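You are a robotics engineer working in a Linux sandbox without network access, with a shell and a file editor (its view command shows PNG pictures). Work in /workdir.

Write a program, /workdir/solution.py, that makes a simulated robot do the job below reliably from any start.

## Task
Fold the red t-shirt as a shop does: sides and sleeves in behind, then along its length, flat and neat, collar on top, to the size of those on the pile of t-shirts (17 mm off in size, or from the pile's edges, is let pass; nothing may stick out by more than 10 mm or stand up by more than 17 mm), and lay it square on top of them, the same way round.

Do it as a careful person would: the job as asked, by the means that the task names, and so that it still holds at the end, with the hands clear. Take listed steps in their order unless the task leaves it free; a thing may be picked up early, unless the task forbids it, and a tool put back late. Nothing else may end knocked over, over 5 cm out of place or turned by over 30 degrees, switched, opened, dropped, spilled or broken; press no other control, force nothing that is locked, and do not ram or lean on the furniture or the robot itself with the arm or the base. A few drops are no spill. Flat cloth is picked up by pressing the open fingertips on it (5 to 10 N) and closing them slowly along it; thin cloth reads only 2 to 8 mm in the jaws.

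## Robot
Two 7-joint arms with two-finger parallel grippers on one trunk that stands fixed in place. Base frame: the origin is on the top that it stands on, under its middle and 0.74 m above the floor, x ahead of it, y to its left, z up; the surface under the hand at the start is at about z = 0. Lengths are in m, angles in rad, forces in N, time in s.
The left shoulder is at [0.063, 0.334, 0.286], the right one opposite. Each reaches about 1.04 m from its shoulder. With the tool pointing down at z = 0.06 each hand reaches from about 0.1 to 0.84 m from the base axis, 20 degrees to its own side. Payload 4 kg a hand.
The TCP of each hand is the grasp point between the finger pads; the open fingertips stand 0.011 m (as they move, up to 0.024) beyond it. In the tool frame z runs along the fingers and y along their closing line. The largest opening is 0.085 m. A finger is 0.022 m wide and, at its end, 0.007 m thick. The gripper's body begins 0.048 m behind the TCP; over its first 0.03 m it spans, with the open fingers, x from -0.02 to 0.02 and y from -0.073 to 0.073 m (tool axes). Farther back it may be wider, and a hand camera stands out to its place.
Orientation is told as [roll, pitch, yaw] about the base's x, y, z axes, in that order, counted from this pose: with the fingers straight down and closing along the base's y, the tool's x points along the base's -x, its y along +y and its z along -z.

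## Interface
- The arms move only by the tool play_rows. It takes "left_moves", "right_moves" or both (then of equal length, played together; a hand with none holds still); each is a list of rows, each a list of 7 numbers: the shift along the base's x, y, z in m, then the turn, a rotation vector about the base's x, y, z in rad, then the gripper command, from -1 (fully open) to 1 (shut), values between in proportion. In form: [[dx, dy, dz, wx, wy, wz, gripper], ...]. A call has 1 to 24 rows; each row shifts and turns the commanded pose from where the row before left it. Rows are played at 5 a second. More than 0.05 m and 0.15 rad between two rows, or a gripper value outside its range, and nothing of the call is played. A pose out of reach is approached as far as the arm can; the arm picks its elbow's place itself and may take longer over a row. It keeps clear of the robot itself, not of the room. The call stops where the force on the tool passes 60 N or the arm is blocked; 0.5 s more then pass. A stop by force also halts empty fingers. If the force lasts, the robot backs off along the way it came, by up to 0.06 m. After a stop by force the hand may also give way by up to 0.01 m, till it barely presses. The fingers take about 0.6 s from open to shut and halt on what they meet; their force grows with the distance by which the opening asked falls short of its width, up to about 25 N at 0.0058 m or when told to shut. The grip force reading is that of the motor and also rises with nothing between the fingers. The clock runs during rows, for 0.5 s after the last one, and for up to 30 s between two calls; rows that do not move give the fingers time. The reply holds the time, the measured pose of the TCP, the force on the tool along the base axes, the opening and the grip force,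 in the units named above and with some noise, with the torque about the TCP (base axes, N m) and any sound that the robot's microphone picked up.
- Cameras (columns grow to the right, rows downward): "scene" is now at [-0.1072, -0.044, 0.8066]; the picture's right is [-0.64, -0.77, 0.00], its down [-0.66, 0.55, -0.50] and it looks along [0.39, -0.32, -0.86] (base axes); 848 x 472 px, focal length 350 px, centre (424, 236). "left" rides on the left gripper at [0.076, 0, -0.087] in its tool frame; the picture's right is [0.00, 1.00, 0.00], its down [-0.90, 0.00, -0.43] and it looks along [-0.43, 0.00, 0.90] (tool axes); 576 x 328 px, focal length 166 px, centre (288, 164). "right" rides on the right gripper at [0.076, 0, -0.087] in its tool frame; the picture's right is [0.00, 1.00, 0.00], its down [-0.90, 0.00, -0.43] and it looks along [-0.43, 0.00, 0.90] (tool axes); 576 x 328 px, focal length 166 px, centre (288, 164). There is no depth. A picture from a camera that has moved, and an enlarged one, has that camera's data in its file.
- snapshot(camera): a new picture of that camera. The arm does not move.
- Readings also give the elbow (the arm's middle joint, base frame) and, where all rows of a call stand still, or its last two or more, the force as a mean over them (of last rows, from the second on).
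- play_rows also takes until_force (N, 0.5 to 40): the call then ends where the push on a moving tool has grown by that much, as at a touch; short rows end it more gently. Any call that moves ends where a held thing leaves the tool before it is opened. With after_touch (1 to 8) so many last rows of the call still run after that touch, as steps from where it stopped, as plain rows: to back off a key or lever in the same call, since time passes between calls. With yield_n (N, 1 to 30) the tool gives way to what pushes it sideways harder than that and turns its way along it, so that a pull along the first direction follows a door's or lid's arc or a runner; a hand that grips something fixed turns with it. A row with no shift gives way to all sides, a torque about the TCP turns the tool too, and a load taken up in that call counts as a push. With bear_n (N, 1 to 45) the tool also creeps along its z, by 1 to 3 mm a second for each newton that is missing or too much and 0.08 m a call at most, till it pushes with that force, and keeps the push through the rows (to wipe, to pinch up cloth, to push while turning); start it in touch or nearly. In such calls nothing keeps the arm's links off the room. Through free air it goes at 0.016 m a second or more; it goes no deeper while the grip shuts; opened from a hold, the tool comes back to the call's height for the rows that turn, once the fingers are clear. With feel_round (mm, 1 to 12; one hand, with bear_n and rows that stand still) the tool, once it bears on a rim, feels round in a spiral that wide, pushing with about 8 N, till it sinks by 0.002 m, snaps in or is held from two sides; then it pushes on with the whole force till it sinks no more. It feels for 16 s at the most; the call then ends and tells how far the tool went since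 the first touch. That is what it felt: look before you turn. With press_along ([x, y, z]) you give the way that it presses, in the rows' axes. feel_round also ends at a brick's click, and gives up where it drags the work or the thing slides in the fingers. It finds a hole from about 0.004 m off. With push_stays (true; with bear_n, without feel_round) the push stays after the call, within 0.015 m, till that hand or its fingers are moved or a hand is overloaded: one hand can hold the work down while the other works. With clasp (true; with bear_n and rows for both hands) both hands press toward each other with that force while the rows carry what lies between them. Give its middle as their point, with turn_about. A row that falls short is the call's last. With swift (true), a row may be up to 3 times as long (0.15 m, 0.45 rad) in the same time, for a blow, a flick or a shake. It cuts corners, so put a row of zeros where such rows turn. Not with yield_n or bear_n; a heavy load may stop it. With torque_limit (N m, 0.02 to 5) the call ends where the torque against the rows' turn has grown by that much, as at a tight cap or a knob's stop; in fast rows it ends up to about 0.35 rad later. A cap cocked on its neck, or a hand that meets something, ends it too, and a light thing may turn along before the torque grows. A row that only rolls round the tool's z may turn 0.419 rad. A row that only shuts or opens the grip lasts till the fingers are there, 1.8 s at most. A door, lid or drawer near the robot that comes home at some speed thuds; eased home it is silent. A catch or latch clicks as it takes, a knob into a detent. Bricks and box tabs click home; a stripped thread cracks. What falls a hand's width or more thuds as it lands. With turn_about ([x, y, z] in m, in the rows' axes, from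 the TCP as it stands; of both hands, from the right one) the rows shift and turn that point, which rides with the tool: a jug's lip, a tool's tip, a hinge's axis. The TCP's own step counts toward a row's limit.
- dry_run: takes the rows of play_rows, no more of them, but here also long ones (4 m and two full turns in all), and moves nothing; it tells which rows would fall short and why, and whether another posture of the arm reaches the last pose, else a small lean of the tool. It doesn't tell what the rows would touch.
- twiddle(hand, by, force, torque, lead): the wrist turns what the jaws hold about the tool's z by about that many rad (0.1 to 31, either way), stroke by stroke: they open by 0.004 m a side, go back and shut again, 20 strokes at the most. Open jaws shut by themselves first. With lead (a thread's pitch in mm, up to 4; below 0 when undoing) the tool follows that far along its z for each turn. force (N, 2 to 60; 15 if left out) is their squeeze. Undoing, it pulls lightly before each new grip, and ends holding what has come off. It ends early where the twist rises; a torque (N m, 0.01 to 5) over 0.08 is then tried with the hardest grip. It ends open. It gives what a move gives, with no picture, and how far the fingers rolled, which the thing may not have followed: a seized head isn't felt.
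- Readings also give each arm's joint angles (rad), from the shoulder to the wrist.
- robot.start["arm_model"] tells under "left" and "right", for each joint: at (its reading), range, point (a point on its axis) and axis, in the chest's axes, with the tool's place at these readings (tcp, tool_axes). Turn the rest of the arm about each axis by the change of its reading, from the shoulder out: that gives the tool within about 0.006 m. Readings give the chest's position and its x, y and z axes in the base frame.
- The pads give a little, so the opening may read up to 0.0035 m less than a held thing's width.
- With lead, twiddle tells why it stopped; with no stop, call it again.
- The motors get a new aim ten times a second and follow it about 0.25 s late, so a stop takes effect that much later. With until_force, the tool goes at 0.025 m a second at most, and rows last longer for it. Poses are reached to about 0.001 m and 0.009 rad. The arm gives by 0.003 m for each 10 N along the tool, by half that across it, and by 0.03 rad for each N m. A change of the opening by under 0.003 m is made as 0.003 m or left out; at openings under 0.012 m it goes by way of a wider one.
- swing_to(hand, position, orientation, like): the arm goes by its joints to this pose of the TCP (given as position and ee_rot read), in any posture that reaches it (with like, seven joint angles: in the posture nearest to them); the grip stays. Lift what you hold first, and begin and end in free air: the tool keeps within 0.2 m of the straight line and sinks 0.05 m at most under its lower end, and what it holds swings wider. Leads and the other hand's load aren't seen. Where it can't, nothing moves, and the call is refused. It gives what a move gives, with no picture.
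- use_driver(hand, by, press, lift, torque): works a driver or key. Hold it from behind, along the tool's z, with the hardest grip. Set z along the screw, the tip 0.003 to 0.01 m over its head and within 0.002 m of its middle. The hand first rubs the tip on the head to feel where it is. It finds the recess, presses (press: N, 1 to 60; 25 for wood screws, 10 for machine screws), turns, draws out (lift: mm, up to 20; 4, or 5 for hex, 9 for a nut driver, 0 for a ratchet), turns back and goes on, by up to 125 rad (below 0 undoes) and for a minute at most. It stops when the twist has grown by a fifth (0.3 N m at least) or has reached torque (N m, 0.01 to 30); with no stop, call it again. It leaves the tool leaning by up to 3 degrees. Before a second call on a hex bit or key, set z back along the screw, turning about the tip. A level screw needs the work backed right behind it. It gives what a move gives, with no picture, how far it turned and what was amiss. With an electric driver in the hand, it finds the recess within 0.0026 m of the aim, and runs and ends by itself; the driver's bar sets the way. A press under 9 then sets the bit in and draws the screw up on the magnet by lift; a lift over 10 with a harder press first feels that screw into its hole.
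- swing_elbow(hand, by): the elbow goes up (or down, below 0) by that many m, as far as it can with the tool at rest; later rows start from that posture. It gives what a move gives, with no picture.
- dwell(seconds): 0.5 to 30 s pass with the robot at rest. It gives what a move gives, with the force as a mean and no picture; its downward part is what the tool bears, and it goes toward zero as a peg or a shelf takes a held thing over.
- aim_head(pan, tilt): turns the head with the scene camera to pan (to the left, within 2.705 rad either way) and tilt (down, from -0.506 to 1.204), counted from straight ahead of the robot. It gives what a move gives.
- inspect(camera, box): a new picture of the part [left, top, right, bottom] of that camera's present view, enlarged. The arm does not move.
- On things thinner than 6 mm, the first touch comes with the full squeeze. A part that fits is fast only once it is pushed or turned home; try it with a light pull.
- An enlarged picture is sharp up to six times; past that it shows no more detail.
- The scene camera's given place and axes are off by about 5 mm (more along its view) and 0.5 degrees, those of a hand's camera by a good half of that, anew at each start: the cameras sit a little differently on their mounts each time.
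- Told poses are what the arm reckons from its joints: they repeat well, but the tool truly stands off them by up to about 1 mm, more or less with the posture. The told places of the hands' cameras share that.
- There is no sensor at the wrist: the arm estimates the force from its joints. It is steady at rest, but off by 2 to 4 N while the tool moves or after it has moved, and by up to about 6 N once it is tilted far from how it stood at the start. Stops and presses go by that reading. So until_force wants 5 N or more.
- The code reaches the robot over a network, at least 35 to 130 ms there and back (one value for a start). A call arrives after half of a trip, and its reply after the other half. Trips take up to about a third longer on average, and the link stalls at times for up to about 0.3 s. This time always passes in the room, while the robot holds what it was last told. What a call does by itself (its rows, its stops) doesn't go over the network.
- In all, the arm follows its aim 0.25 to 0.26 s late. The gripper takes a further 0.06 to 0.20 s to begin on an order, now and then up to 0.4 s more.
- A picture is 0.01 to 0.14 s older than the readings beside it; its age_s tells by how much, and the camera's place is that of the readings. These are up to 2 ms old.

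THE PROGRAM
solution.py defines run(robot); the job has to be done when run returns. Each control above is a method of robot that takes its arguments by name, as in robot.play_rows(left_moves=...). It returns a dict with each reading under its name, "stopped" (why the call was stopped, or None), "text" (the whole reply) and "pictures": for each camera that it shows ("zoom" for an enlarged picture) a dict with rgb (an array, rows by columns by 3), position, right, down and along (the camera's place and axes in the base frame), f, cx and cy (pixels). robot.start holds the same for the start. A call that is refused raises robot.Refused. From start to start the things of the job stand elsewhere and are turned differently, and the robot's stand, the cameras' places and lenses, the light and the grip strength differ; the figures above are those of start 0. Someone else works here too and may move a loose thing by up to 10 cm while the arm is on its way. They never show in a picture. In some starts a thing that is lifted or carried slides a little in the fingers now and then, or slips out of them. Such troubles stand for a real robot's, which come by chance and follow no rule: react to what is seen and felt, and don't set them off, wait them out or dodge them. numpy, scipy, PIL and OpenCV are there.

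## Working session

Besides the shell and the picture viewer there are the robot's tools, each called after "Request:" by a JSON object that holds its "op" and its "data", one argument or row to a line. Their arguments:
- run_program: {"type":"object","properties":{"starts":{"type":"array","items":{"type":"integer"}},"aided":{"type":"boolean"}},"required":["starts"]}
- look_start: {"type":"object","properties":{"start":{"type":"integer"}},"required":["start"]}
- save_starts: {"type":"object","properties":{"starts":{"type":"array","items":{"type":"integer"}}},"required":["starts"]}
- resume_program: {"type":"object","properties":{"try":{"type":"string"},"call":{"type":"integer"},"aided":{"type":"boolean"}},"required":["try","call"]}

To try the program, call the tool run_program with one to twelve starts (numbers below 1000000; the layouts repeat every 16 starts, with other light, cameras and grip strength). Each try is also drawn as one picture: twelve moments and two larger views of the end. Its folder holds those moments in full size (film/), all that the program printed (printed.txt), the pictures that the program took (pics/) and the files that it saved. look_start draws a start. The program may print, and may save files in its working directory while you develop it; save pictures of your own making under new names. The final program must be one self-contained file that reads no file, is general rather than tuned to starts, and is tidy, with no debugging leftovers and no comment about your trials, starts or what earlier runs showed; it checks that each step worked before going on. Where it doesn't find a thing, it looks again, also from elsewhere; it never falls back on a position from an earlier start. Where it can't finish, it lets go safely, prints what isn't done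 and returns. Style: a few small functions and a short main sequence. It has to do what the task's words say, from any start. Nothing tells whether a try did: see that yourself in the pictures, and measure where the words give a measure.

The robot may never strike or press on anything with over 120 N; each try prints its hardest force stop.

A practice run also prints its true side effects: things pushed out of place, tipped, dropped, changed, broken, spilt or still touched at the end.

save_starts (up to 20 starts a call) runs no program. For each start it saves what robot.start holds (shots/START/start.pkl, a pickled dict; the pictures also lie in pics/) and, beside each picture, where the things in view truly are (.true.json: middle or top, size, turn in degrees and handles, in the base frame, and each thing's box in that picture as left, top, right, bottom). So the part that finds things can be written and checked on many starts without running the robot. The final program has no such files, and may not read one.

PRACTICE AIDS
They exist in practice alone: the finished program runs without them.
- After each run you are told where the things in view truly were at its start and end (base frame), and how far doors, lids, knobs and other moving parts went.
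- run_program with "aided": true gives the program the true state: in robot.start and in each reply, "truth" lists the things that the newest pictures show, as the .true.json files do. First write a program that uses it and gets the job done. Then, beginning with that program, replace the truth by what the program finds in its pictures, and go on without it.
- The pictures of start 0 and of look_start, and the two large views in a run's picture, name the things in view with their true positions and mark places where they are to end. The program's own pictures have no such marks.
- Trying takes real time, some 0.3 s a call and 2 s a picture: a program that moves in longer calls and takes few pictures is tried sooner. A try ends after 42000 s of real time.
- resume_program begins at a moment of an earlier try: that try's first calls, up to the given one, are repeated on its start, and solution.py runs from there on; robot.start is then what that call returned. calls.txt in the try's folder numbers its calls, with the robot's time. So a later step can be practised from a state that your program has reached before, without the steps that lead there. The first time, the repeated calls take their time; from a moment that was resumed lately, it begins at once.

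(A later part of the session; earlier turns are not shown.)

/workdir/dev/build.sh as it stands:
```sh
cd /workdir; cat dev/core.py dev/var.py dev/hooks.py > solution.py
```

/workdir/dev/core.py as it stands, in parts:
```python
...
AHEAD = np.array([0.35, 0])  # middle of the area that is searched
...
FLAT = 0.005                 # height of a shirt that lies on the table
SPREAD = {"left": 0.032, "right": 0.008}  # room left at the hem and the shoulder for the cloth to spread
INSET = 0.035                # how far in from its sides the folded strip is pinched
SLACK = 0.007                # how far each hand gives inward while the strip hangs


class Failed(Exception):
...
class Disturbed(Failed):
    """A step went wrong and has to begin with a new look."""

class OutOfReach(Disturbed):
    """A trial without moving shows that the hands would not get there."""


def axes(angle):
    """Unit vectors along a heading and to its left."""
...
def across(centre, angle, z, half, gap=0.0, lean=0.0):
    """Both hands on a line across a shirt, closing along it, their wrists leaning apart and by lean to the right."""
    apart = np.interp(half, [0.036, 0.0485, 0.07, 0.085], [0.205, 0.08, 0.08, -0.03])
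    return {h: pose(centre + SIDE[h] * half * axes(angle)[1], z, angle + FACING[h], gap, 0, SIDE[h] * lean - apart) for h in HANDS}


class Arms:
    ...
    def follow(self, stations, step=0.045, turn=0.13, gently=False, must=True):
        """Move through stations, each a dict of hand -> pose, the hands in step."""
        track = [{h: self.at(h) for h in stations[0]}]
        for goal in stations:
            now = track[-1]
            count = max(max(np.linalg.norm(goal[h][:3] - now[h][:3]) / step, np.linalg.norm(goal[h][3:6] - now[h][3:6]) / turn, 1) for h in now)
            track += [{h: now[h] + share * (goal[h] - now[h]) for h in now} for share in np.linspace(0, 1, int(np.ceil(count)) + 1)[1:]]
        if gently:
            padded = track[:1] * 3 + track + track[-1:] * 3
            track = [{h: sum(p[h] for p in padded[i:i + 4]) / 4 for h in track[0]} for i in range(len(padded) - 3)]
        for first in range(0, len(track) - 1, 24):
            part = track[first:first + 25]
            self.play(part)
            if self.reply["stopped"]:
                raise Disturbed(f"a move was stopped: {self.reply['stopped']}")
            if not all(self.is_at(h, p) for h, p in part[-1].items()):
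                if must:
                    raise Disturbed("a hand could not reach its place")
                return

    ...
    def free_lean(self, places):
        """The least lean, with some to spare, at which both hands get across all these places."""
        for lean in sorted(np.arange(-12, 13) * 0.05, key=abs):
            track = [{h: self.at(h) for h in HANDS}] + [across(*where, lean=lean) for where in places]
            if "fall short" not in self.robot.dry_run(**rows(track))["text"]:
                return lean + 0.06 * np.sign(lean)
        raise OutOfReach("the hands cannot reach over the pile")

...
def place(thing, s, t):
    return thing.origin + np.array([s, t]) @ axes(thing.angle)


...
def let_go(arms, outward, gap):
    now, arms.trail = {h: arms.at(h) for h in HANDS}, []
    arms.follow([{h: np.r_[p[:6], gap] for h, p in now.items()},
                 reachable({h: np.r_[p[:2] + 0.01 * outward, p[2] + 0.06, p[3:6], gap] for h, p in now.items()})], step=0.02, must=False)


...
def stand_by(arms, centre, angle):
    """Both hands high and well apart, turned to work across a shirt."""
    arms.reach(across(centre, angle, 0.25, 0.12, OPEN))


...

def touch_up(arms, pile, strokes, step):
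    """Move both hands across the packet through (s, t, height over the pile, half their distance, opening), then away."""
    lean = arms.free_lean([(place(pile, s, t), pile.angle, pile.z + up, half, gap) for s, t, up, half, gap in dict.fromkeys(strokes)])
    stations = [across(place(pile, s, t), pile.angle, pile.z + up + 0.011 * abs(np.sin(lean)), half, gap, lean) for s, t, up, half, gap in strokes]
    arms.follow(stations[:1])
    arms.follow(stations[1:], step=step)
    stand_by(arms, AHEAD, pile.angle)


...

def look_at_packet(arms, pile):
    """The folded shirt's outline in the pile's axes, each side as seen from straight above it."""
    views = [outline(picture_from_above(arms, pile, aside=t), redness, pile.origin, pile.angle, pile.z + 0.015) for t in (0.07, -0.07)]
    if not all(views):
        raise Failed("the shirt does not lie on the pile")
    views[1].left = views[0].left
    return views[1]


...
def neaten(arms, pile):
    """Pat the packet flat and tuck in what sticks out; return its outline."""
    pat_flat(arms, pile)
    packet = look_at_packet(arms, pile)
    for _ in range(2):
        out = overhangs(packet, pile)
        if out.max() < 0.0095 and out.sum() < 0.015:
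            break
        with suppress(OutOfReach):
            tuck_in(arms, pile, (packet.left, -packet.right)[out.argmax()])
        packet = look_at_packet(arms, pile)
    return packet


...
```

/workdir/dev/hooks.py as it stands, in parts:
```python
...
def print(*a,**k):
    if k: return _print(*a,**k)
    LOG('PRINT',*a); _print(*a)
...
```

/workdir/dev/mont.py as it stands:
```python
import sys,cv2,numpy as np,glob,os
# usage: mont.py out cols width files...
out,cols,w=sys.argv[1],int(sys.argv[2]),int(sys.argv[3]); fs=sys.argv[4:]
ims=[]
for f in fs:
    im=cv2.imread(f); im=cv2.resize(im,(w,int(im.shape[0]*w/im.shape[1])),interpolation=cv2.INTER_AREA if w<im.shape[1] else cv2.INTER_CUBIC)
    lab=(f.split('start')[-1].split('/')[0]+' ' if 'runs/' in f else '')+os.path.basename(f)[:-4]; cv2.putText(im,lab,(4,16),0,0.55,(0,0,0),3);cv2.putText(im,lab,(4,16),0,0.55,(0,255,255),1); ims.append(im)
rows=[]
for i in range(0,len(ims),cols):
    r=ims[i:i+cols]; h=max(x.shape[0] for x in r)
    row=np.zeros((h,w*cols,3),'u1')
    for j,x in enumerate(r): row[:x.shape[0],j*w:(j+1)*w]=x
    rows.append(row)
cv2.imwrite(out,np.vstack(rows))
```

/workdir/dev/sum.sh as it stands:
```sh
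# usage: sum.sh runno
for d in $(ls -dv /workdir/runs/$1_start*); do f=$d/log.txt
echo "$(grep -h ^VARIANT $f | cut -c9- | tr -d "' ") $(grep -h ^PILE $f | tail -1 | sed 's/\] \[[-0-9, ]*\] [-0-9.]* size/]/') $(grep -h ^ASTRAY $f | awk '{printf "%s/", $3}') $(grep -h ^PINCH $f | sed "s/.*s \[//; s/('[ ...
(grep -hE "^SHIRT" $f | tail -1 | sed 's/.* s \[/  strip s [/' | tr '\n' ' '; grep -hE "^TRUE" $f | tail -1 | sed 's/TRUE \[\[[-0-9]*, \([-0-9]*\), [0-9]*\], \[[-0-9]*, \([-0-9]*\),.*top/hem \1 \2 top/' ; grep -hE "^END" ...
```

View /workdir/m027.png

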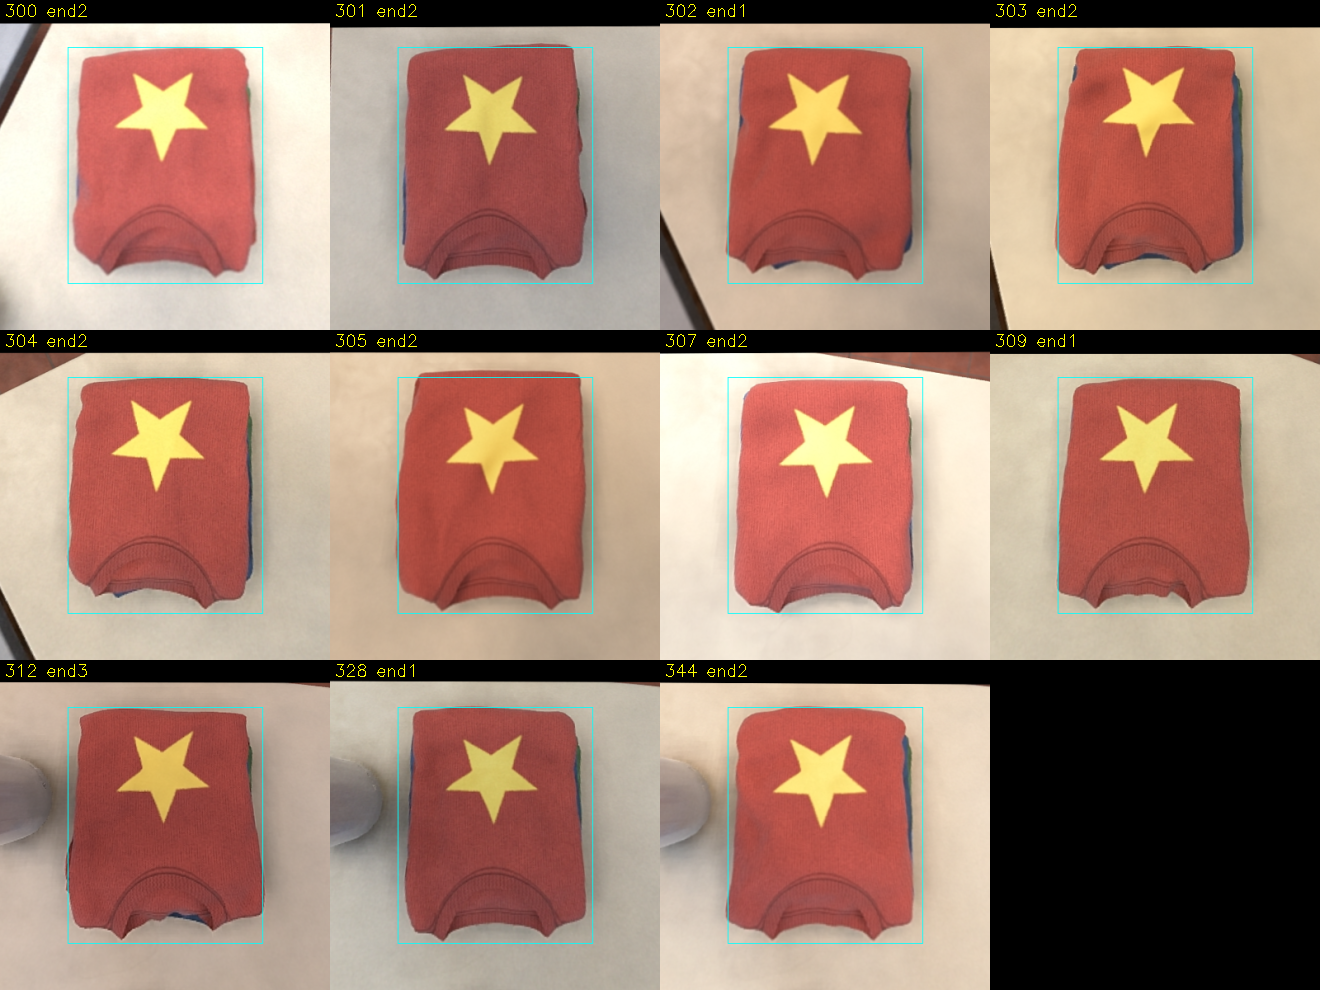

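```bash
cd /workdir && grep -h "^END" runs/027_start30[0-5]/log.txt | cut -c1-200; cat shots/116/pics/000_scene.true.json 2>/dev/null | head -c 2500; ls shots/116 shots/116/pics
```

```text
END 1 box [-107, 113, -93, 95] W 188 L [89, 95, 89, 83, 83, 81] R [-83, -93, -91, -87, -83, -81] over [10, 4]
END   corners [[-96, -77], [-85, 92], [102, 80], [108, -76]] own [[-87, -28], [-88, 6], [-48, -49], [-28, 32]] neck [-96, 3] top 0.074 pile [0, 0]
END 2 box [-107, 115, -91, 87] W 178 L [81, 87, 81, 83, 83, 81] R [-83, -89, -89, -87, -83, -81] over [4, 2]
END   corners [[-96, -77], [-84, 87], [102, 80], [109, -76]] own [[-87, -28], [-88, 6], [-48, -49], [-29, 34]] neck [-96, 2] top 0.075 pile [0, 0]
END 1 box [-113, 119, -107, 89] W 196 L [89, 85, 85, 83, 81, 81] R [-95, -97, -101, -91, -81, -79] over [4, 16]
END   corners [[-96, 87], [-85, -98], [101, 79], [111, -75]] own [[-77, -39], [-88, 9], [-27, -59], [-44, 28]] neck [-102, -1] top 0.072 pile [0, 1]
END 2 box [-111, 119, -91, 89] W 180 L [89, 85, 85, 87, 83, 83] R [-85, -87, -85, -87, -79, -77] over [4, 6]
END   corners [[-98, 85], [-94, -83], [103, 80], [110, -75]] own [[-78, -31], [-87, 14], [-29, -54], [-43, 32]] neck [-102, 6] top 0.077 pile [0, 4]
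END 1 box [-111, 115, -85, 95] W 180 L [95, 95, 91, 85, 79, 75] R [-75, -83, -83, -79, -79, -81] over [6, 4]
END   corners [[-99, -69], [-88, 96], [101, -78], [104, 76]] own [[-70, -2], [-82, 5], [-28, -61], [-38, 44]] neck [-95, 17] top 0.077 pile [-1, 0]
END 1 box [-105, 115, -79, 107] W 186 L [105, 105, 101, 93, 85, 73] R [-75, -77, -75, -73, -75, -79] over [17, 4]
END   corners [[-88, -78], [-83, 106], [110, 71], [111, -74]] own [[-76, 5], [-92, 31], [-42, -35], [-35, 45]] neck [-91, 12] top 0.08 pile [-2, 0]
END 2 box [-105, 115, -79, 97] W 176 L [93, 97, 93, 91, 83, 73] R [-75, -77, -75, -73, -75, -79] over [7, 4]
END   corners [[-88, -78], [-88, 91], [110, 72], [111, -74]] own [[-76, 5], [-92, 28], [-42, -35], [-35, 45]] neck [-88, 10] top 0.079 pile [-2, 0]
END 1 box [-111, 115, -83, 103] W 186 L [81, 103, 93, 89, 85, 81] R [-79, -81, -83, -81, -79, -81] over [12, 2]
END   corners [[-98, -78], [-74, 100], [102, 81], [105, -81]] own [[-75, -4], [-85, 2], [-49, -46], [-25, 49]] neck [-97, 13] top 0.075 pile [-1, 0]
END 2 box [-111, 115, -83, 93] W 176 L [81, 93, 91, 89, 85, 81] R [-79, -79, -81, -81, -79, -81] over [4, 4]
END   corners [[-103, 68], [-97, -76], [102, 81], [105, -81]] own [[-75, -4], [-85, 1], [-49, -46], [-25, 49]] neck [-95, 12] top 0.077 pile [-1, 0]
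END 1 box [-113, 123, -97, 107] W 204 L [105, 105, 99, 93, 87, 81] R [-95, -97, -93, -89, -87, -85] over [17, 7]
END   corners [[-93, -91], [-88, 107], [116, -80], [119, 73]] own [[-77, -17], [-72, 34], [-44, -38], [-40, 51]] neck [-103, -2] top 0.071 pile [-1, 1]
END 2 box [-113, 123, -89, 95] W 184 L [93, 95, 95, 93, 87, 83] R [-85, -89, -89, -87, -87, -85] over [5, 2]
END   corners [[-100, -80], [-96, 88], [116, -80], [118, 72]] own [[-77, -17], [-74, 32], [-44, -38], [-41, 50]] neck [-103, -2] top 0.075 pile [-1, 1]
{"time_s": 0.0, "things": [{"name": "red t-shirt", "centre": [0.345, -0.322, 0.002], "corners": [[0.601, -0.197, 0.002], [0.274, -0.054, 0.003], [0.189, -0.551, 0.003], [0.545, -0.525, 0.002]], "top_z": 0.008, "own_corners": [[0.545, -0.525, 0.002], [0.601, -0.197, 0.002], [0.274, -0.054, 0.003], [0.189, -0.551, 0.003]], "lies_open": 1.0, "neck": [0.145, -0.288, 0.002], "box": [342, 145, 513, 292]}, {"name": "folded blue t-shirt", "centre": [0.427, 0.151, 0.031], "size": [0.189, 0.229, 0.021], "yaw": 105.0, "tilt": 0, "foot_top_z": [0.021, 0.042], "box": [190, 228, 292, 324]}, {"name": "folded green t-shirt", "centre": [0.418, 0.138, 0.01], "size": [0.189, 0.229, 0.021], "yaw": 102.0, "tilt": 0, "foot_top_z": [-0.002, 0.022], "box": [233, 231, 298, 327]}]}shots/116:
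pics
start.pkl

shots/116/pics:
000_left.json
000_left.png
000_left.true.json
000_right.json
000_right.png
000_right.true.json
000_scene.json
000_scene.png
000_scene.true.json
```

```bash
cd /workdir && python dev/mont.py m027s.png 4 330 runs/027_start{300,301,302,303,304,305,307,309,312,328,344}/side.png; bash dev/sum.sh 022 | grep -v PRINT | cut -c1-190
```

```text
2400{SPREAD:(0.014,0.006)} PILE [[1,0],0.4] [181,220,38] 0/0/0/0/ 5.1,5.1|4.5,4.8|8.4,8.7|
  strip s [-159,281] L [99,97,95,95,93,89] R [-89,-85,-83,-81,-79,-75] hem -11 31 top 0.027
  1 box [-115,115,-103,99] W 202 L [95,97,97,95,91,89] R [-101,-101,-99,-97,-91,-89] over [8,12] hem [-81,-36],[-88,15] neck [-105,-4] top 0.073 pile [-1,0]
  2 box [-113,115,-97,93] W 190 L [89,89,87,93,91,89] R [-91,-95,-95,-95,-89,-87] over [4,6] hem [-82,-33],[-87,13] neck [-106,-4] top 0.075 pile [-1,0]
2411{SPREAD:(0.02,0.004)} PILE [[0,1],0.7] [181,222,37] 0/0/0/0/ 3.6,5.6|4.4,5.6|7.6,8.8|
  strip s [-159,281] L [97,97,95,93,91,91] R [-87,-81,-79,-79,-77,-77] hem -5 24 top 0.026
  1 box [-115,117,-101,103] W 204 L [101,103,97,95,91,85] R [-97,-101,-97,-95,-91,-87] over [13,11] hem [-62,-26],[-69,28] neck [-104,-5] top 0.072 pile [0,-1]
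  2 box [-117,119,-93,97] W 190 L [93,97,93,93,91,85] R [-81,-89,-87,-93,-89,-87] over [7,4] hem [-62,-22],[-69,27] neck [-104,-4] top 0.074 pile [0,-1]
2422{SPREAD:(0.02,0.01)} PILE [[2,-1],1.0] [181,222,40] 0/0/0/0/ 3.6,4.7|4.7,4.3|8.6,8.3|
  strip s [-157,281] L [81,81,83,85,85,83] R [-83,-83,-83,-85,-85,-85] hem -21 17 top 0.026
  1 box [-113,115,-83,97] W 180 L [95,95,95,91,87,85] R [-83,-83,-81,-81,-81,-83] over [7,2] hem [-87,-21],[-73,13] neck [-100,3] top 0.073 pile [-2,1]
2433{SPREAD:(0.014,0.006)} PILE [[1,0],0.3] [181,220,35] 0/0/0/0/ 3.6,5.2|5.6,4.9|8.5,8.5|
  strip s [-157,277] L [89,87,89,89,87,87] R [-87,-85,-85,-85,-85,-81] hem -24 20 top 0.024
  1 box [-111,115,-91,97] W 188 L [97,97,95,93,89,85] R [-87,-91,-89,-87,-83,-83] over [7,4] hem [-89,-43],[-81,16] neck [-101,-1] top 0.072 pile [-1,0]
2444{SPREAD:(0.02,0.004),shift_shirt:1} PILE [[1,-1],0.4] [179,218,40] 1/0/0/0/0/ 3.6,3.6|3.6,3.6|7.6,6.8|
  strip s [-159,283] L [93,89,87,87,87,85] R [-91,-85,-85,-85,-85,-85] hem -20 14 top 0.024
  1 box [-117,111,-93,105] W 198 L [103,103,97,93,87,83] R [-91,-91,-93,-89,-85,-83] over [16,4] hem [-97,-32],[-93,31] neck [-106,1] top 0.07 pile [-1,1]
  2 box [-121,109,-93,97] W 190 L [95,97,95,93,87,83] R [-91,-91,-93,-89,-87,-83] over [8,4] hem [-97,-32],[-94,29] neck [-106,1] top 0.073 pile [-1,1]
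      1 NOTE FORCED shift_shirt
2455{SPREAD:(0.02,0.004)} PILE [[0,0],0.8] [180,219,36] 0/0/0/0/ 3.6,4.0|4.0,4.0|6.8,8.4|
  strip s [-163,278] L [87,83,83,83,83,81] R [-91,-87,-87,-87,-85,-87] hem -22 3 top 0.024
  1 box [-107,113,-89,93] W 182 L [89,91,91,89,85,83] R [-85,-87,-89,-83,-83,-81] over [3,4] hem [-84,-26],[-73,0] neck [-90,4] top 0.074 pile [0,0]
2466{SPREAD:(0.02,0.01),shift_pile:[0.04,-0.04]} PILE [[1,0],1.2] [180,220,35] 0/0/0/1/ 4.5,3.6|3.9,3.6|7.6,7.6|
  strip s [-157,281] L [87,85,83,85,85,83] R [-87,-87,-85,-85,-87,-87] hem -23 8 top 0.025
  1 box [-113,117,-91,105] W 196 L [103,105,99,93,87,83] R [-91,-91,-87,-83,-83,-83] over [15,4] hem [-73,-17],[-82,6] neck [-101,1] top 0.075 pile [-6,-4]
  2 box [-113,123,-109,87] W 196 L [83,85,83,81,77,75] R [-107,-107,-101,-95,-93,-91] over [6,19] hem [-69,-33],[-80,-10] neck [-98,-17] top 0.075 pile [-3,-15]
  3 box [-105,127,-77,119] W 196 L [85,119,111,105,99,91] R [-73,-77,-75,-73,-73,-77] over [29,2] hem [-62,-2],[-70,22] neck [-88,17] top 0.075 pile [6,9]
      1 NOTE FORCED shift_pile
2488{SPREAD:(0.014,0.006)} PILE [[0,0],0.6] [184,220,36] 0/0/0/0/ 4.9,4.6|3.8,3.8|8.8,8.8|
  strip s [-163,281] L [101,97,97,93,93,93] R [-85,-83,-85,-83,-83,-81] hem -16 25 top 0.023
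  1 box [-107,119,-99,139] W 238 L [97,133,135,67,135,119] R [-97,-99,-95,-89,-83,-83] over [47,7] hem [-98,-34],[-80,74] neck [-97,-8] top 0.076 pile [0,0]
  2 box [-107,115,-101,131] W 232 L [95,125,123,131,117,109] R [-99,-99,-95,-89,-85,-83] over [39,9] hem [-98,-34],[-80,74] neck [-97,-8] top 0.076 pile [0,0]
  3 box [-109,115,-99,125] W 224 L [95,123,121,77,115,109] R [-97,-99,-95,-89,-85,-85] over [33,7] hem [-98,-34],[-80,74] neck [-97,-8] top 0.076 pile [0,0]
      1      ! left hand out of reach,approached as far as the arm can: row 1 (row 1: joint 4 at its end (1 is at the shoulder); short by 0.006 m and 0.07 rad)
      1      ! left hand out of reach,approached as far as the arm can: row 1 (row 1: joint 4 at its end (1 is at the shoulder); short by 0.008 m and 0.017 rad)
      1      ! left hand out of reach,approached as far as the arm can: row 1 (row 1: joint 4 at its end (1 is at the shoulder); short by 0.01 m and 0.052 rad)
      1      ! left hand out of reach,approached as far as the arm can: row 1 (row 1: joint 4 at its end (1 is at the shoulder); short by 0.01 m and 0.122 rad)
      1      ! left hand out of reach,approached as far as the arm can: row 1 (row 1: joint 4 at its end (1 is at the shoulder); short by 0.019 m and 0.122 rad)
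      2      ! left hand out of reach,approached as far as the arm can: row 1 (row 1: joint 4 at its end (1 is at the shoulder); short by 0.024 m and 0.122 rad)
      3      ! left hand out of reach,approached as far as the arm can: row 1 (row 1: joint 4 at its end (1 is at the shoulder); short by 0.025 m and 0.122 rad)
      1      ! left hand out of reach,approached as far as the arm can: row 1 (row 1: the arm would meet the robot's body; short by 0.021 m and 0.105 rad)
      2      ! left hand out of reach,approached as far as the arm can: row 1 (row 1: the arm would meet the robot's body; short by 0.024 m and 0.122 rad)
      1      ! left hand out of reach,approached as far as the arm can: row 1 (row 1: the arm would meet the robot's body; short by 0.036 m and 0.087 rad)
      1      ! left hand out of reach,approached as far as the arm can: row 1 (row 1: the arm would meet the robot's body; short by 0.037 m and 0.087 rad)
      1      ! left hand out of reach,approached as far as the arm can: row 1 (row 1: the arm would meet the robot's body; short by 0.04 m and 0.122 rad)
      1      ! left hand out of reach,approached as far as the arm can: row 2 (row 2: the arm would meet the robot's body; short by 0.024 m and 0.122 rad)
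      1      ! left hand out of reach,approached as far as the arm can: row 3 (row 3: joint 4,7 at its end (1 is at the shoulder); short by 0.011 m and 0.07 rad)
      1      ! right hand out of reach,approached as far as the arm can: row 1 (row 1: the arm would meet the other arm; short by 0.015 m and 0.035 rad)
      1 LEAN 0.32
      1 LEAN 0.38
2499{SPREAD:(0.02,0.01)} PILE [[0,-1],0.7] [182,222,37] 0/0/0/0/ 4.8,3.6|4.4,4.8|8.4,8.0|
  strip s [-163,279] L [89,87,87,87,87,85] R [-89,-85,-83,-83,-83,-81] hem -35 18 top 0.025
  1 box [-113,113,-91,105] W 196 L [105,103,99,93,89,83] R [-91,-91,-89,-83,-85,-85] over [14,4] hem [-86,-14],[-78,16] neck [-93,7] top 0.075 pile [0,1]
  2 box [-111,119,-111,81] W 192 L [81,81,81,79,75,71] R [-105,-109,-105,-101,-99,-99] over [2,20] hem [-81,-33],[-73,-3] neck [-89,-12] top 0.076 pile [4,-14]
  3 box [-111,119,-105,85] W 190 L [83,85,83,79,77,73] R [-97,-101,-95,-95,-97,-97] over [3,14] hem [-82,-29],[-74,0] neck [-92,-9] top 0.076 pile [4,-11]
25212{SPREAD:(0.014,0.006),slip_left_side:(left,1)} PILE [[-1,1],0.9] [181,222,34] 0/0/0/0/0/0/0/0/ 4.6,4.6|5.7,3.4|3.4,5.3|3.0,4.2|6.1,5.3|4.9,3.4|4.9,4.6|4.2,4.6|
  strip s [-165,277] L [87,121,95,97,99,103] R [-159,-243,-165,-167,-169,-171] hem -167 87 top 0.026
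      1 NOTE FORCED slip_left_side
25313{SPREAD:(0.02,0.004)} PILE [[1,-3],0.7] [179,218,39] 0/0/0/0/ 3.9,3.9|3.9,4.4|8.3,8.3|
  strip s [-161,277] L [91,89,89,89,89,87] R [-89,-85,-83,-83,-81,-85] hem -18 21 top 0.024
  1 box [-107,113,-95,95] W 190 L [93,95,93,87,85,81] R [-93,-93,-95,-93,-89,-85] over [6,5] hem [-83,-25],[-85,32] neck [-95,-4] top 0.076 pile [0,3]
25515{SPREAD:(0.02,0.01)} PILE [[1,-1],0.9] [182,222,33] 0/0/0/0/ 4.8,4.4|4.1,4.4|8.8,8.8|
  strip s [-159,279] L [81,81,81,83,83,81] R [-89,-87,-85,-85,-85,-85] hem -25 5 top 0.025
  1 box [-111,125,-97,95] W 192 L [95,95,91,87,85,85] R [-91,-95,-95,-87,-83,-81] over [6,6] hem [-65,-36],[-83,7] neck [-97,-4] top 0.071 pile [-1,1]
```

View /workdir/m027s.png

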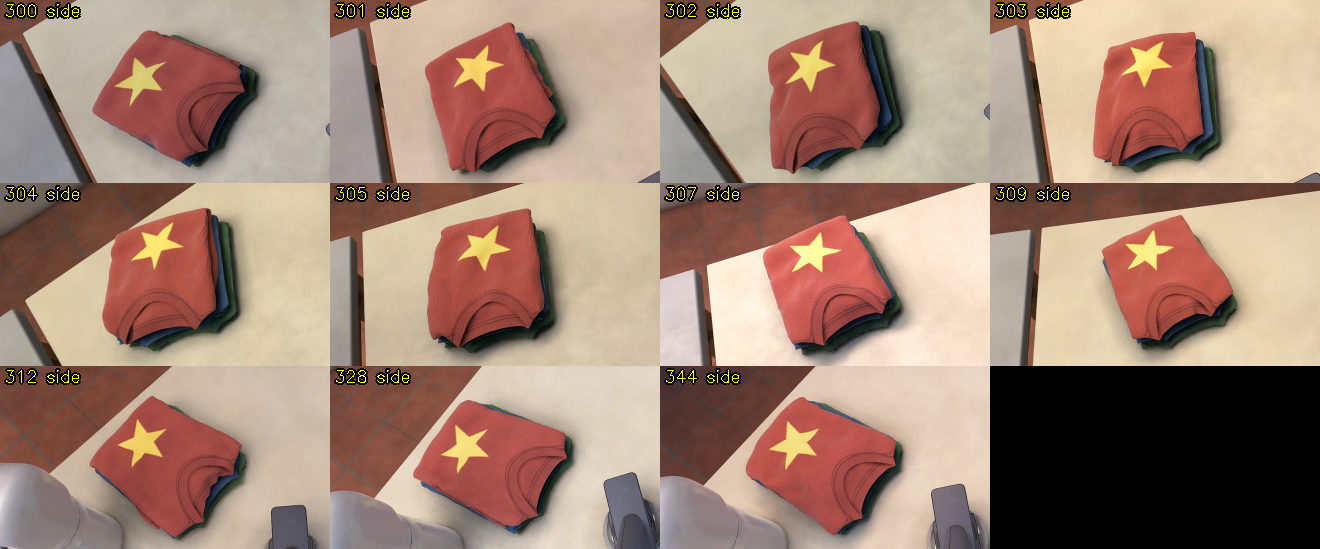

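```bash
cd /workdir && cp dev/core.py dev/core_027.py && python - <<'EOF'
s=open('dev/core.py').read()
s=s.replace('''class OutOfReach(Disturbed):
    """A trial without moving shows that the hands would not get there."""


''','')
s=s.replace('raise OutOfReach(','raise Disturbed(')
s=s.replace('SPREAD = {"left": 0.032, "right": 0.008}','SPREAD = {"left": 0.02, "right": 0.007}')
a=s.index('def touch_up('); b=s.index('def look_at_packet(')
s=s[:a]+'''def touch_up(arms, pile, s, t, way, step):
    """Move both hands across the packet at (s, t) along a way of (height over the pile, half their distance, opening)."""
    centre = place(pile, s, t)
    try:
        lean = arms.free_lean([(centre, pile.angle, pile.z + up, half, gap) for up, half, gap in way])
        stations = [across(centre, pile.angle, pile.z + up + 0.011 * abs(np.sin(lean)), half, gap, lean) for up, half, gap in way]
        arms.follow(stations[:1])
        arms.follow(stations[1:], step=step)
    except Disturbed as trouble:
        print(f"A finishing touch is left out: {trouble}")
        let_go(arms, np.zeros(2), 0.05)


def pat_flat(arms, pile):
    """Press the fingertips down on the fold and over the tucked sleeves."""
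    for s, t, z, half, gap in ((0.09, 0, 0.008, 0.07, 0), (0.02, 0.017, 0.01, 0.053, 0.05), (0.02, -0.017, 0.01, 0.053, 0.05),
                               (-0.035, -0.017, 0.012, 0.053, 0.05), (-0.035, 0.017, 0.012, 0.053, 0.05)):
        touch_up(arms, pile, s, t, [(z + up, half, gap) for up in (0.05, 0, 0, 0.05)], 0.02)


def tuck_in(arms, pile, edge):
    """Push both sides of the packet in, just above the pile, where this edge stands out most."""
    s = np.clip(pile.ticks[edge > np.nanmax(edge) - 0.003].mean(), -0.065, 0.06)
    push = [(0.001, 0.018), (0.007, 0.008), (0.007, -TUCK), (0.007, -TUCK), (0.007, 0.025)]
    way = [(0.1, 0.045, 0.015), (0.001, 0.04, 0.015), *((up, out, gap) for gap in (0.015, 0.055) for up, out in push), (0.08, 0.03, 0.055)]
    stand_by(arms, AHEAD, pile.angle)
    touch_up(arms, pile, s, 0, [(up, pile.width / 2 + 0.011 + out, gap) for up, out, gap in way], 0.01)


'''+s[b:]
s=s.replace('''    """The folded shirt's outline in the pile's axes, each side as seen from straight above it."""
''','''    """The folded shirt's outline in the pile's axes, each side as seen from straight above it."""
    stand_by(arms, AHEAD, pile.angle)
''')
s=s.replace('''        with suppress(OutOfReach):
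            tuck_in(arms, pile, (packet.left, -packet.right)[out.argmax()])
''','''        tuck_in(arms, pile, (packet.left, -packet.right)[out.argmax()])
''')
s=s.replace('''SLACK = 0.007                # how far each hand gives inward while the strip hangs
''','''SLACK = 0.007                # how far each hand gives inward while the strip hangs
TUCK = 0.011                 # how far past the pile's edge a side is pushed in, as it springs back
''')
open('dev/core.py','w').write(s)
EOF
cat > dev/var.py <<'EOF'
def VAR(k): return {392:dict(SPREAD=(.028,.01)),408:dict(SPREAD=(.028,.01))}.get(k,{})
EOF
bash dev/build.sh && python dev/mock.py 5 8 2>&1 | tail -6
```

```text
Not done: the shirt is folded on the pile, but a side sticks out
5 done t=164
Not done: the shirt is folded on the pile, but a side sticks out
8 done t=168
```

Request:
{"op": "run_program", "data": {
  "starts": [308,310,311,313,314,315,316,322,360,376,392,408],
  "aided": true
}}

```text
start 308: the program ran to its end; ended at 147 s after 81 calls; force stops 0; side effects: none; picture: runs/028_start308/film.png
truly, at the start (base frame, m): red t-shirt middle [0.345, -0.322, 0.002], its own corners (two of the hem, then the upper outer ends) [[0.545, -0.525, 0.002], [0.601, -0.197, 0.002], [0.274, -0.054, 0.003], [0.189, -0.551, 0.003]], the middle of its top edge [0.145, -0.288, 0.002], 100% lying open; folded blue t-shirt middle [0.427, 0.151, 0.031], turned 105.0 degrees; folded green t-shirt middle [0.417, 0.138, 0.01], turned 102.0 degrees
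truly, at the end (base frame, m): red t-shirt middle [0.435, 0.156, 0.053], its own corners (two of the hem, then the upper outer ends) [[0.352, 0.109, 0.055], [0.328, 0.164, 0.047], [0.395, 0.128, 0.046], [0.394, 0.185, 0.054]], the middle of its top edge [0.329, 0.128, 0.043], 27% lying open; label feeder middle [0.389, 0.63, 0.038], turned 90.0 degrees; green tea box middle [0.49, 0.754, 0.022], turned 93.0 degrees; folded blue t-shirt middle [0.427, 0.151, 0.031], turned 105.0 degrees; folded green t-shirt middle [0.417, 0.138, 0.01], turned 102.0 degrees
Done: the shirt lies folded on the pile

start 310: the program ran to its end; ended at 151 s after 81 calls; force stops 0; side effects: none; picture: runs/028_start310/film.png
truly, at the start (base frame, m): red t-shirt middle [0.335, -0.296, 0.002], its own corners (two of the hem, then the upper outer ends) [[0.578, -0.444, 0.002], [0.553, -0.112, 0.002], [0.202, -0.053, 0.003], [0.239, -0.556, 0.003]], the middle of its top edge [0.133, -0.311, 0.002], 100% lying open; folded blue t-shirt middle [0.368, 0.201, 0.031], turned 120.0 degrees; folded green t-shirt middle [0.362, 0.196, 0.01], turned 118.0 degrees
truly, at the end (base frame, m): red t-shirt middle [0.374, 0.207, 0.055], its own corners (two of the hem, then the upper outer ends) [[0.303, 0.152, 0.043], [0.3, 0.165, 0.046], [0.369, 0.146, 0.05], [0.313, 0.236, 0.056]], the middle of its top edge [0.284, 0.155, 0.044], 25% lying open; label feeder middle [0.389, 0.63, 0.038], turned 90.0 degrees; green tea box middle [0.49, 0.754, 0.022], turned 93.0 degrees; folded blue t-shirt middle [0.368, 0.201, 0.031], turned 120.0 degrees; folded green t-shirt middle [0.362, 0.196, 0.01], turned 118.0 degrees
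Done: the shirt lies folded on the pile

start 311: the program ran to its end; ended at 148 s after 81 calls; force stops 0; side effects: none; picture: runs/028_start311/film.png
truly, at the start (base frame, m): red t-shirt middle [0.342, -0.296, 0.002], its own corners (two of the hem, then the upper outer ends) [[0.592, -0.433, 0.002], [0.552, -0.103, 0.002], [0.198, -0.059, 0.003], [0.258, -0.56, 0.002]], the middle of its top edge [0.14, -0.32, 0.002], 100% lying open; folded blue t-shirt middle [0.385, 0.173, 0.031], turned 92.0 degrees; folded green t-shirt middle [0.375, 0.168, 0.01], turned 90.0 degrees; white wash basket middle [0.07, -0.73, 0.033], turned 90.0 degrees
truly, at the end (base frame, m): red t-shirt middle [0.4, 0.177, 0.054], its own corners (two of the hem, then the upper outer ends) [[0.313, 0.152, 0.047], [0.325, 0.17, 0.043], [0.341, 0.124, 0.055], [0.356, 0.225, 0.057]], the middle of its top edge [0.29, 0.174, 0.043], 26% lying open; label feeder middle [0.389, 0.63, 0.038], turned 90.0 degrees; folded blue t-shirt middle [0.385, 0.173, 0.031], turned 92.0 degrees; folded green t-shirt middle [0.375, 0.168, 0.01], turned 90.0 degrees
Done: the shirt lies folded on the pile

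start 313: the program ran to its end; ended at 152 s after 81 calls; force stops 0; side effects: none; picture: runs/028_start313/film.png
truly, at the start (base frame, m): red t-shirt middle [0.368, -0.26, 0.002], its own corners (two of the hem, then the upper outer ends) [[0.588, -0.441, 0.002], [0.61, -0.109, 0.002], [0.27, 0.0, 0.003], [0.237, -0.504, 0.003]], the middle of its top edge [0.165, -0.246, 0.002], 100% lying open; folded blue t-shirt middle [0.341, 0.177, 0.031], turned 123.0 degrees; folded green t-shirt middle [0.336, 0.172, 0.01], turned 120.0 degrees
truly, at the end (base frame, m): red t-shirt middle [0.349, 0.18, 0.055], its own corners (two of the hem, then the upper outer ends) [[0.281, 0.117, 0.044], [0.271, 0.129, 0.05], [0.356, 0.104, 0.053], [0.289, 0.196, 0.054]], the middle of its top edge [0.269, 0.124, 0.044], 25% lying open; label feeder middle [0.389, 0.63, 0.038], turned 90.0 degrees; folded blue t-shirt middle [0.341, 0.177, 0.031], turned 123.0 degrees; folded green t-shirt middle [0.336, 0.172, 0.01], turned 120.0 degrees
Done: the shirt lies folded on the pile

start 314: the program ran to its end; ended at 209 s after 107 calls; force stops 0; side effects: none; picture: runs/028_start314/film.png
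truly, at the start (base frame, m): red t-shirt middle [0.365, -0.29, 0.002], its own corners (two of the hem, then the upper outer ends) [[0.602, -0.449, 0.002], [0.59, -0.116, 0.002], [0.242, -0.042, 0.003], [0.259, -0.546, 0.003]], the middle of its top edge [0.162, -0.297, 0.002], 100% lying open; folded blue t-shirt middle [0.366, 0.137, 0.031], turned 80.0 degrees; folded green t-shirt middle [0.357, 0.14, 0.01], turned 78.0 degrees
truly, at the end (base frame, m): red t-shirt middle [0.381, 0.143, 0.054], its own corners (two of the hem, then the upper outer ends) [[0.288, 0.137, 0.046], [0.302, 0.173, 0.049], [0.319, 0.12, 0.051], [0.328, 0.19, 0.062]], the middle of its top edge [0.27, 0.158, 0.043], 27% lying open; label feeder middle [0.389, 0.63, 0.038], turned 90.0 degrees; folded blue t-shirt middle [0.371, 0.144, 0.031], turned 77.0 degrees; folded green t-shirt middle [0.361, 0.145, 0.01], turned 75.0 degrees
Done: the shirt lies folded on the pile

start 315: the program ran to its end; ended at 185 s after 94 calls; force stops 0; side effects: none; picture: runs/028_start315/film.png
truly, at the start (base frame, m): red t-shirt middle [0.367, -0.323, 0.002], its own corners (two of the hem, then the upper outer ends) [[0.564, -0.529, 0.002], [0.625, -0.202, 0.002], [0.301, -0.054, 0.003], [0.208, -0.549, 0.003]], the middle of its top edge [0.168, -0.285, 0.002], 100% lying open; folded blue t-shirt middle [0.485, 0.136, 0.031], turned 90.0 degrees; folded green t-shirt middle [0.475, 0.134, 0.01], turned 87.0 degrees
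truly, at the end (base frame, m): red t-shirt middle [0.495, 0.137, 0.054], its own corners (two of the hem, then the upper outer ends) [[0.401, 0.114, 0.048], [0.403, 0.173, 0.048], [0.447, 0.09, 0.052], [0.442, 0.179, 0.062]], the middle of its top edge [0.384, 0.131, 0.043], 27% lying open; label feeder middle [0.389, 0.63, 0.038], turned 90.0 degrees; folded blue t-shirt middle [0.486, 0.132, 0.031], turned 91.0 degrees; folded green t-shirt middle [0.476, 0.13, 0.01], turned 88.0 degrees
Done: the shirt lies folded on the pile

start 316: the program ran to its end; ended at 150 s after 87 calls; force stops 0; side effects: none; picture: runs/028_start316/film.png
truly, at the start (base frame, m): red t-shirt middle [0.35, -0.293, 0.002], its own corners (two of the hem, then the upper outer ends) [[0.592, -0.444, 0.002], [0.57, -0.112, 0.002], [0.219, -0.049, 0.003], [0.252, -0.553, 0.003]], the middle of its top edge [0.147, -0.307, 0.002], 100% lying open; folded blue t-shirt middle [0.31, 0.196, 0.031], turned 115.0 degrees; folded green t-shirt middle [0.302, 0.19, 0.01], turned 113.0 degrees
truly, at the end (base frame, m): red t-shirt middle [0.318, 0.199, 0.055], its own corners (two of the hem, then the upper outer ends) [[0.238, 0.163, 0.06], [0.238, 0.164, 0.046], [0.297, 0.155, 0.051], [0.268, 0.218, 0.057]], the middle of its top edge [0.222, 0.154, 0.043], 25% lying open; label feeder middle [0.389, 0.63, 0.038], turned 90.0 degrees; folded blue t-shirt middle [0.31, 0.196, 0.031], turned 115.0 degrees; folded green t-shirt middle [0.302, 0.19, 0.01], turned 113.0 degrees
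Done: the shirt lies folded on the pile

start 322: the program ran to its end; ended at 159 s after 81 calls; force stops 0; side effects: none; picture: runs/028_start322/film.png
truly, at the start (base frame, m): red t-shirt middle [0.345, -0.289, 0.002], its own corners (two of the hem, then the upper outer ends) [[0.589, -0.435, 0.002], [0.562, -0.103, 0.002], [0.21, -0.047, 0.003], [0.252, -0.55, 0.003]], the middle of its top edge [0.143, -0.306, 0.002], 100% lying open; folded blue t-shirt middle [0.335, 0.178, 0.031], turned 119.0 degrees; folded green t-shirt middle [0.329, 0.174, 0.01], turned 117.0 degrees
truly, at the end (base frame, m): red t-shirt middle [0.345, 0.186, 0.054], its own corners (two of the hem, then the upper outer ends) [[0.286, 0.113, 0.046], [0.255, 0.157, 0.052], [0.325, 0.117, 0.052], [0.294, 0.197, 0.054]], the middle of its top edge [0.251, 0.133, 0.043], 27% lying open; label feeder middle [0.389, 0.63, 0.038], turned 90.0 degrees; green tea box middle [0.49, 0.754, 0.022], turned 93.0 degrees; lavender soap middle [0.407, 0.754, 0.013], turned 87.0 degrees; fudge box middle [0.325, 0.754, 0.016], turned 86.0 degrees; folded blue t-shirt middle [0.335, 0.178, 0.031], turned 119.0 degrees; folded green t-shirt middle [0.329, 0.174, 0.01], turned 117.0 degrees
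Done: the shirt lies folded on the pile

start 360: the program ran to its end; ended at 198 s after 257 calls; force stops 0; side effects: none; picture: runs/028_start360/film.png
truly, at the start (base frame, m): red t-shirt middle [0.355, -0.166, 0.002], its own corners (two of the hem, then the upper outer ends) [[0.64, -0.149, 0.002], [0.429, 0.109, 0.002], [0.107, -0.043, 0.003], [0.426, -0.433, 0.003]], the middle of its top edge [0.198, -0.294, 0.002], 100% lying open; white wash basket middle [0.495, -0.679, 0.033], turned 135.0 degrees; folded blue t-shirt middle [0.179, 0.203, 0.031], turned 140.0 degrees; folded green t-shirt middle [0.176, 0.189, 0.01], turned 138.0 degrees
truly, at the end (base frame, m): red t-shirt middle [0.178, 0.209, 0.053], its own corners (two of the hem, then the upper outer ends) [[0.146, 0.108, 0.047], [0.098, 0.151, 0.051], [0.169, 0.146, 0.05], [0.112, 0.196, 0.057]], the middle of its top edge [0.11, 0.129, 0.046], 28% lying open
A finishing touch is left out: the hands cannot reach over the pile
A finishing touch is left out: the hands cannot reach over the pile
Not done: the shirt is folded on the pile, but it is not the size of the pile and it is not square on the pile and a side sticks out

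start 376: the program ran to its end; ended at 203 s after 255 calls; force stops 0; side effects: none; picture: runs/028_start376/film.png
truly, at the start (base frame, m): red t-shirt middle [0.355, -0.166, 0.002], its own corners (two of the hem, then the upper outer ends) [[0.64, -0.148, 0.002], [0.429, 0.11, 0.002], [0.107, -0.043, 0.003], [0.426, -0.433, 0.003]], the middle of its top edge [0.198, -0.294, 0.002], 100% lying open; white wash basket middle [0.495, -0.679, 0.033], turned 135.0 degrees
truly, at the end (base frame, m): red t-shirt middle [0.187, 0.216, 0.053], its own corners (two of the hem, then the upper outer ends) [[0.2, 0.119, 0.052], [0.111, 0.157, 0.05], [0.197, 0.158, 0.05], [0.128, 0.217, 0.054]], the middle of its top edge [0.117, 0.131, 0.043], 27% lying open
A finishing touch is left out: the hands cannot reach over the pile
A finishing touch is left out: the hands cannot reach over the pile
Not done: the shirt is folded on the pile, but it is not the size of the pile and it is not square on the pile and a side sticks out

start 392: the program ran to its end; ended at 170 s after 183 calls; force stops 0; side effects: none; picture: runs/028_start392/film.png
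truly, at the start (base frame, m): red t-shirt middle [0.355, -0.166, 0.002], its own corners (two of the hem, then the upper outer ends) [[0.64, -0.148, 0.002], [0.429, 0.11, 0.002], [0.107, -0.043, 0.003], [0.426, -0.433, 0.003]], the middle of its top edge [0.198, -0.294, 0.002], 100% lying open; white wash basket middle [0.495, -0.679, 0.033], turned 135.0 degrees
truly, at the end (base frame, m): red t-shirt middle [0.181, 0.215, 0.056], its own corners (two of the hem, then the upper outer ends) [[0.13, 0.143, 0.048], [0.098, 0.166, 0.054], [0.184, 0.169, 0.051], [0.136, 0.208, 0.057]], the middle of its top edge [0.116, 0.128, 0.043], 25% lying open
Done: the shirt lies folded on the pile

start 408: the program ran to its end; ended at 167 s after 189 calls; force stops 0; side effects: none; picture: runs/028_start408/film.png
truly, at the start (base frame, m): red t-shirt middle [0.355, -0.166, 0.002], its own corners (two of the hem, then the upper outer ends) [[0.64, -0.148, 0.002], [0.429, 0.11, 0.002], [0.107, -0.043, 0.003], [0.426, -0.433, 0.003]], the middle of its top edge [0.198, -0.294, 0.002], 100% lying open; folded blue t-shirt middle [0.179, 0.203, 0.031], turned 140.0 degrees; folded green t-shirt middle [0.176, 0.189, 0.01], turned 138.0 degrees; white wash basket middle [0.495, -0.679, 0.033], turned 135.0 degrees
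truly, at the end (base frame, m): red t-shirt middle [0.186, 0.215, 0.054], its own corners (two of the hem, then the upper outer ends) [[0.157, 0.127, 0.046], [0.103, 0.17, 0.046], [0.205, 0.155, 0.05], [0.122, 0.199, 0.055]], the middle of its top edge [0.112, 0.126, 0.043], 27% lying open
Done: the shirt lies folded on the pile
```

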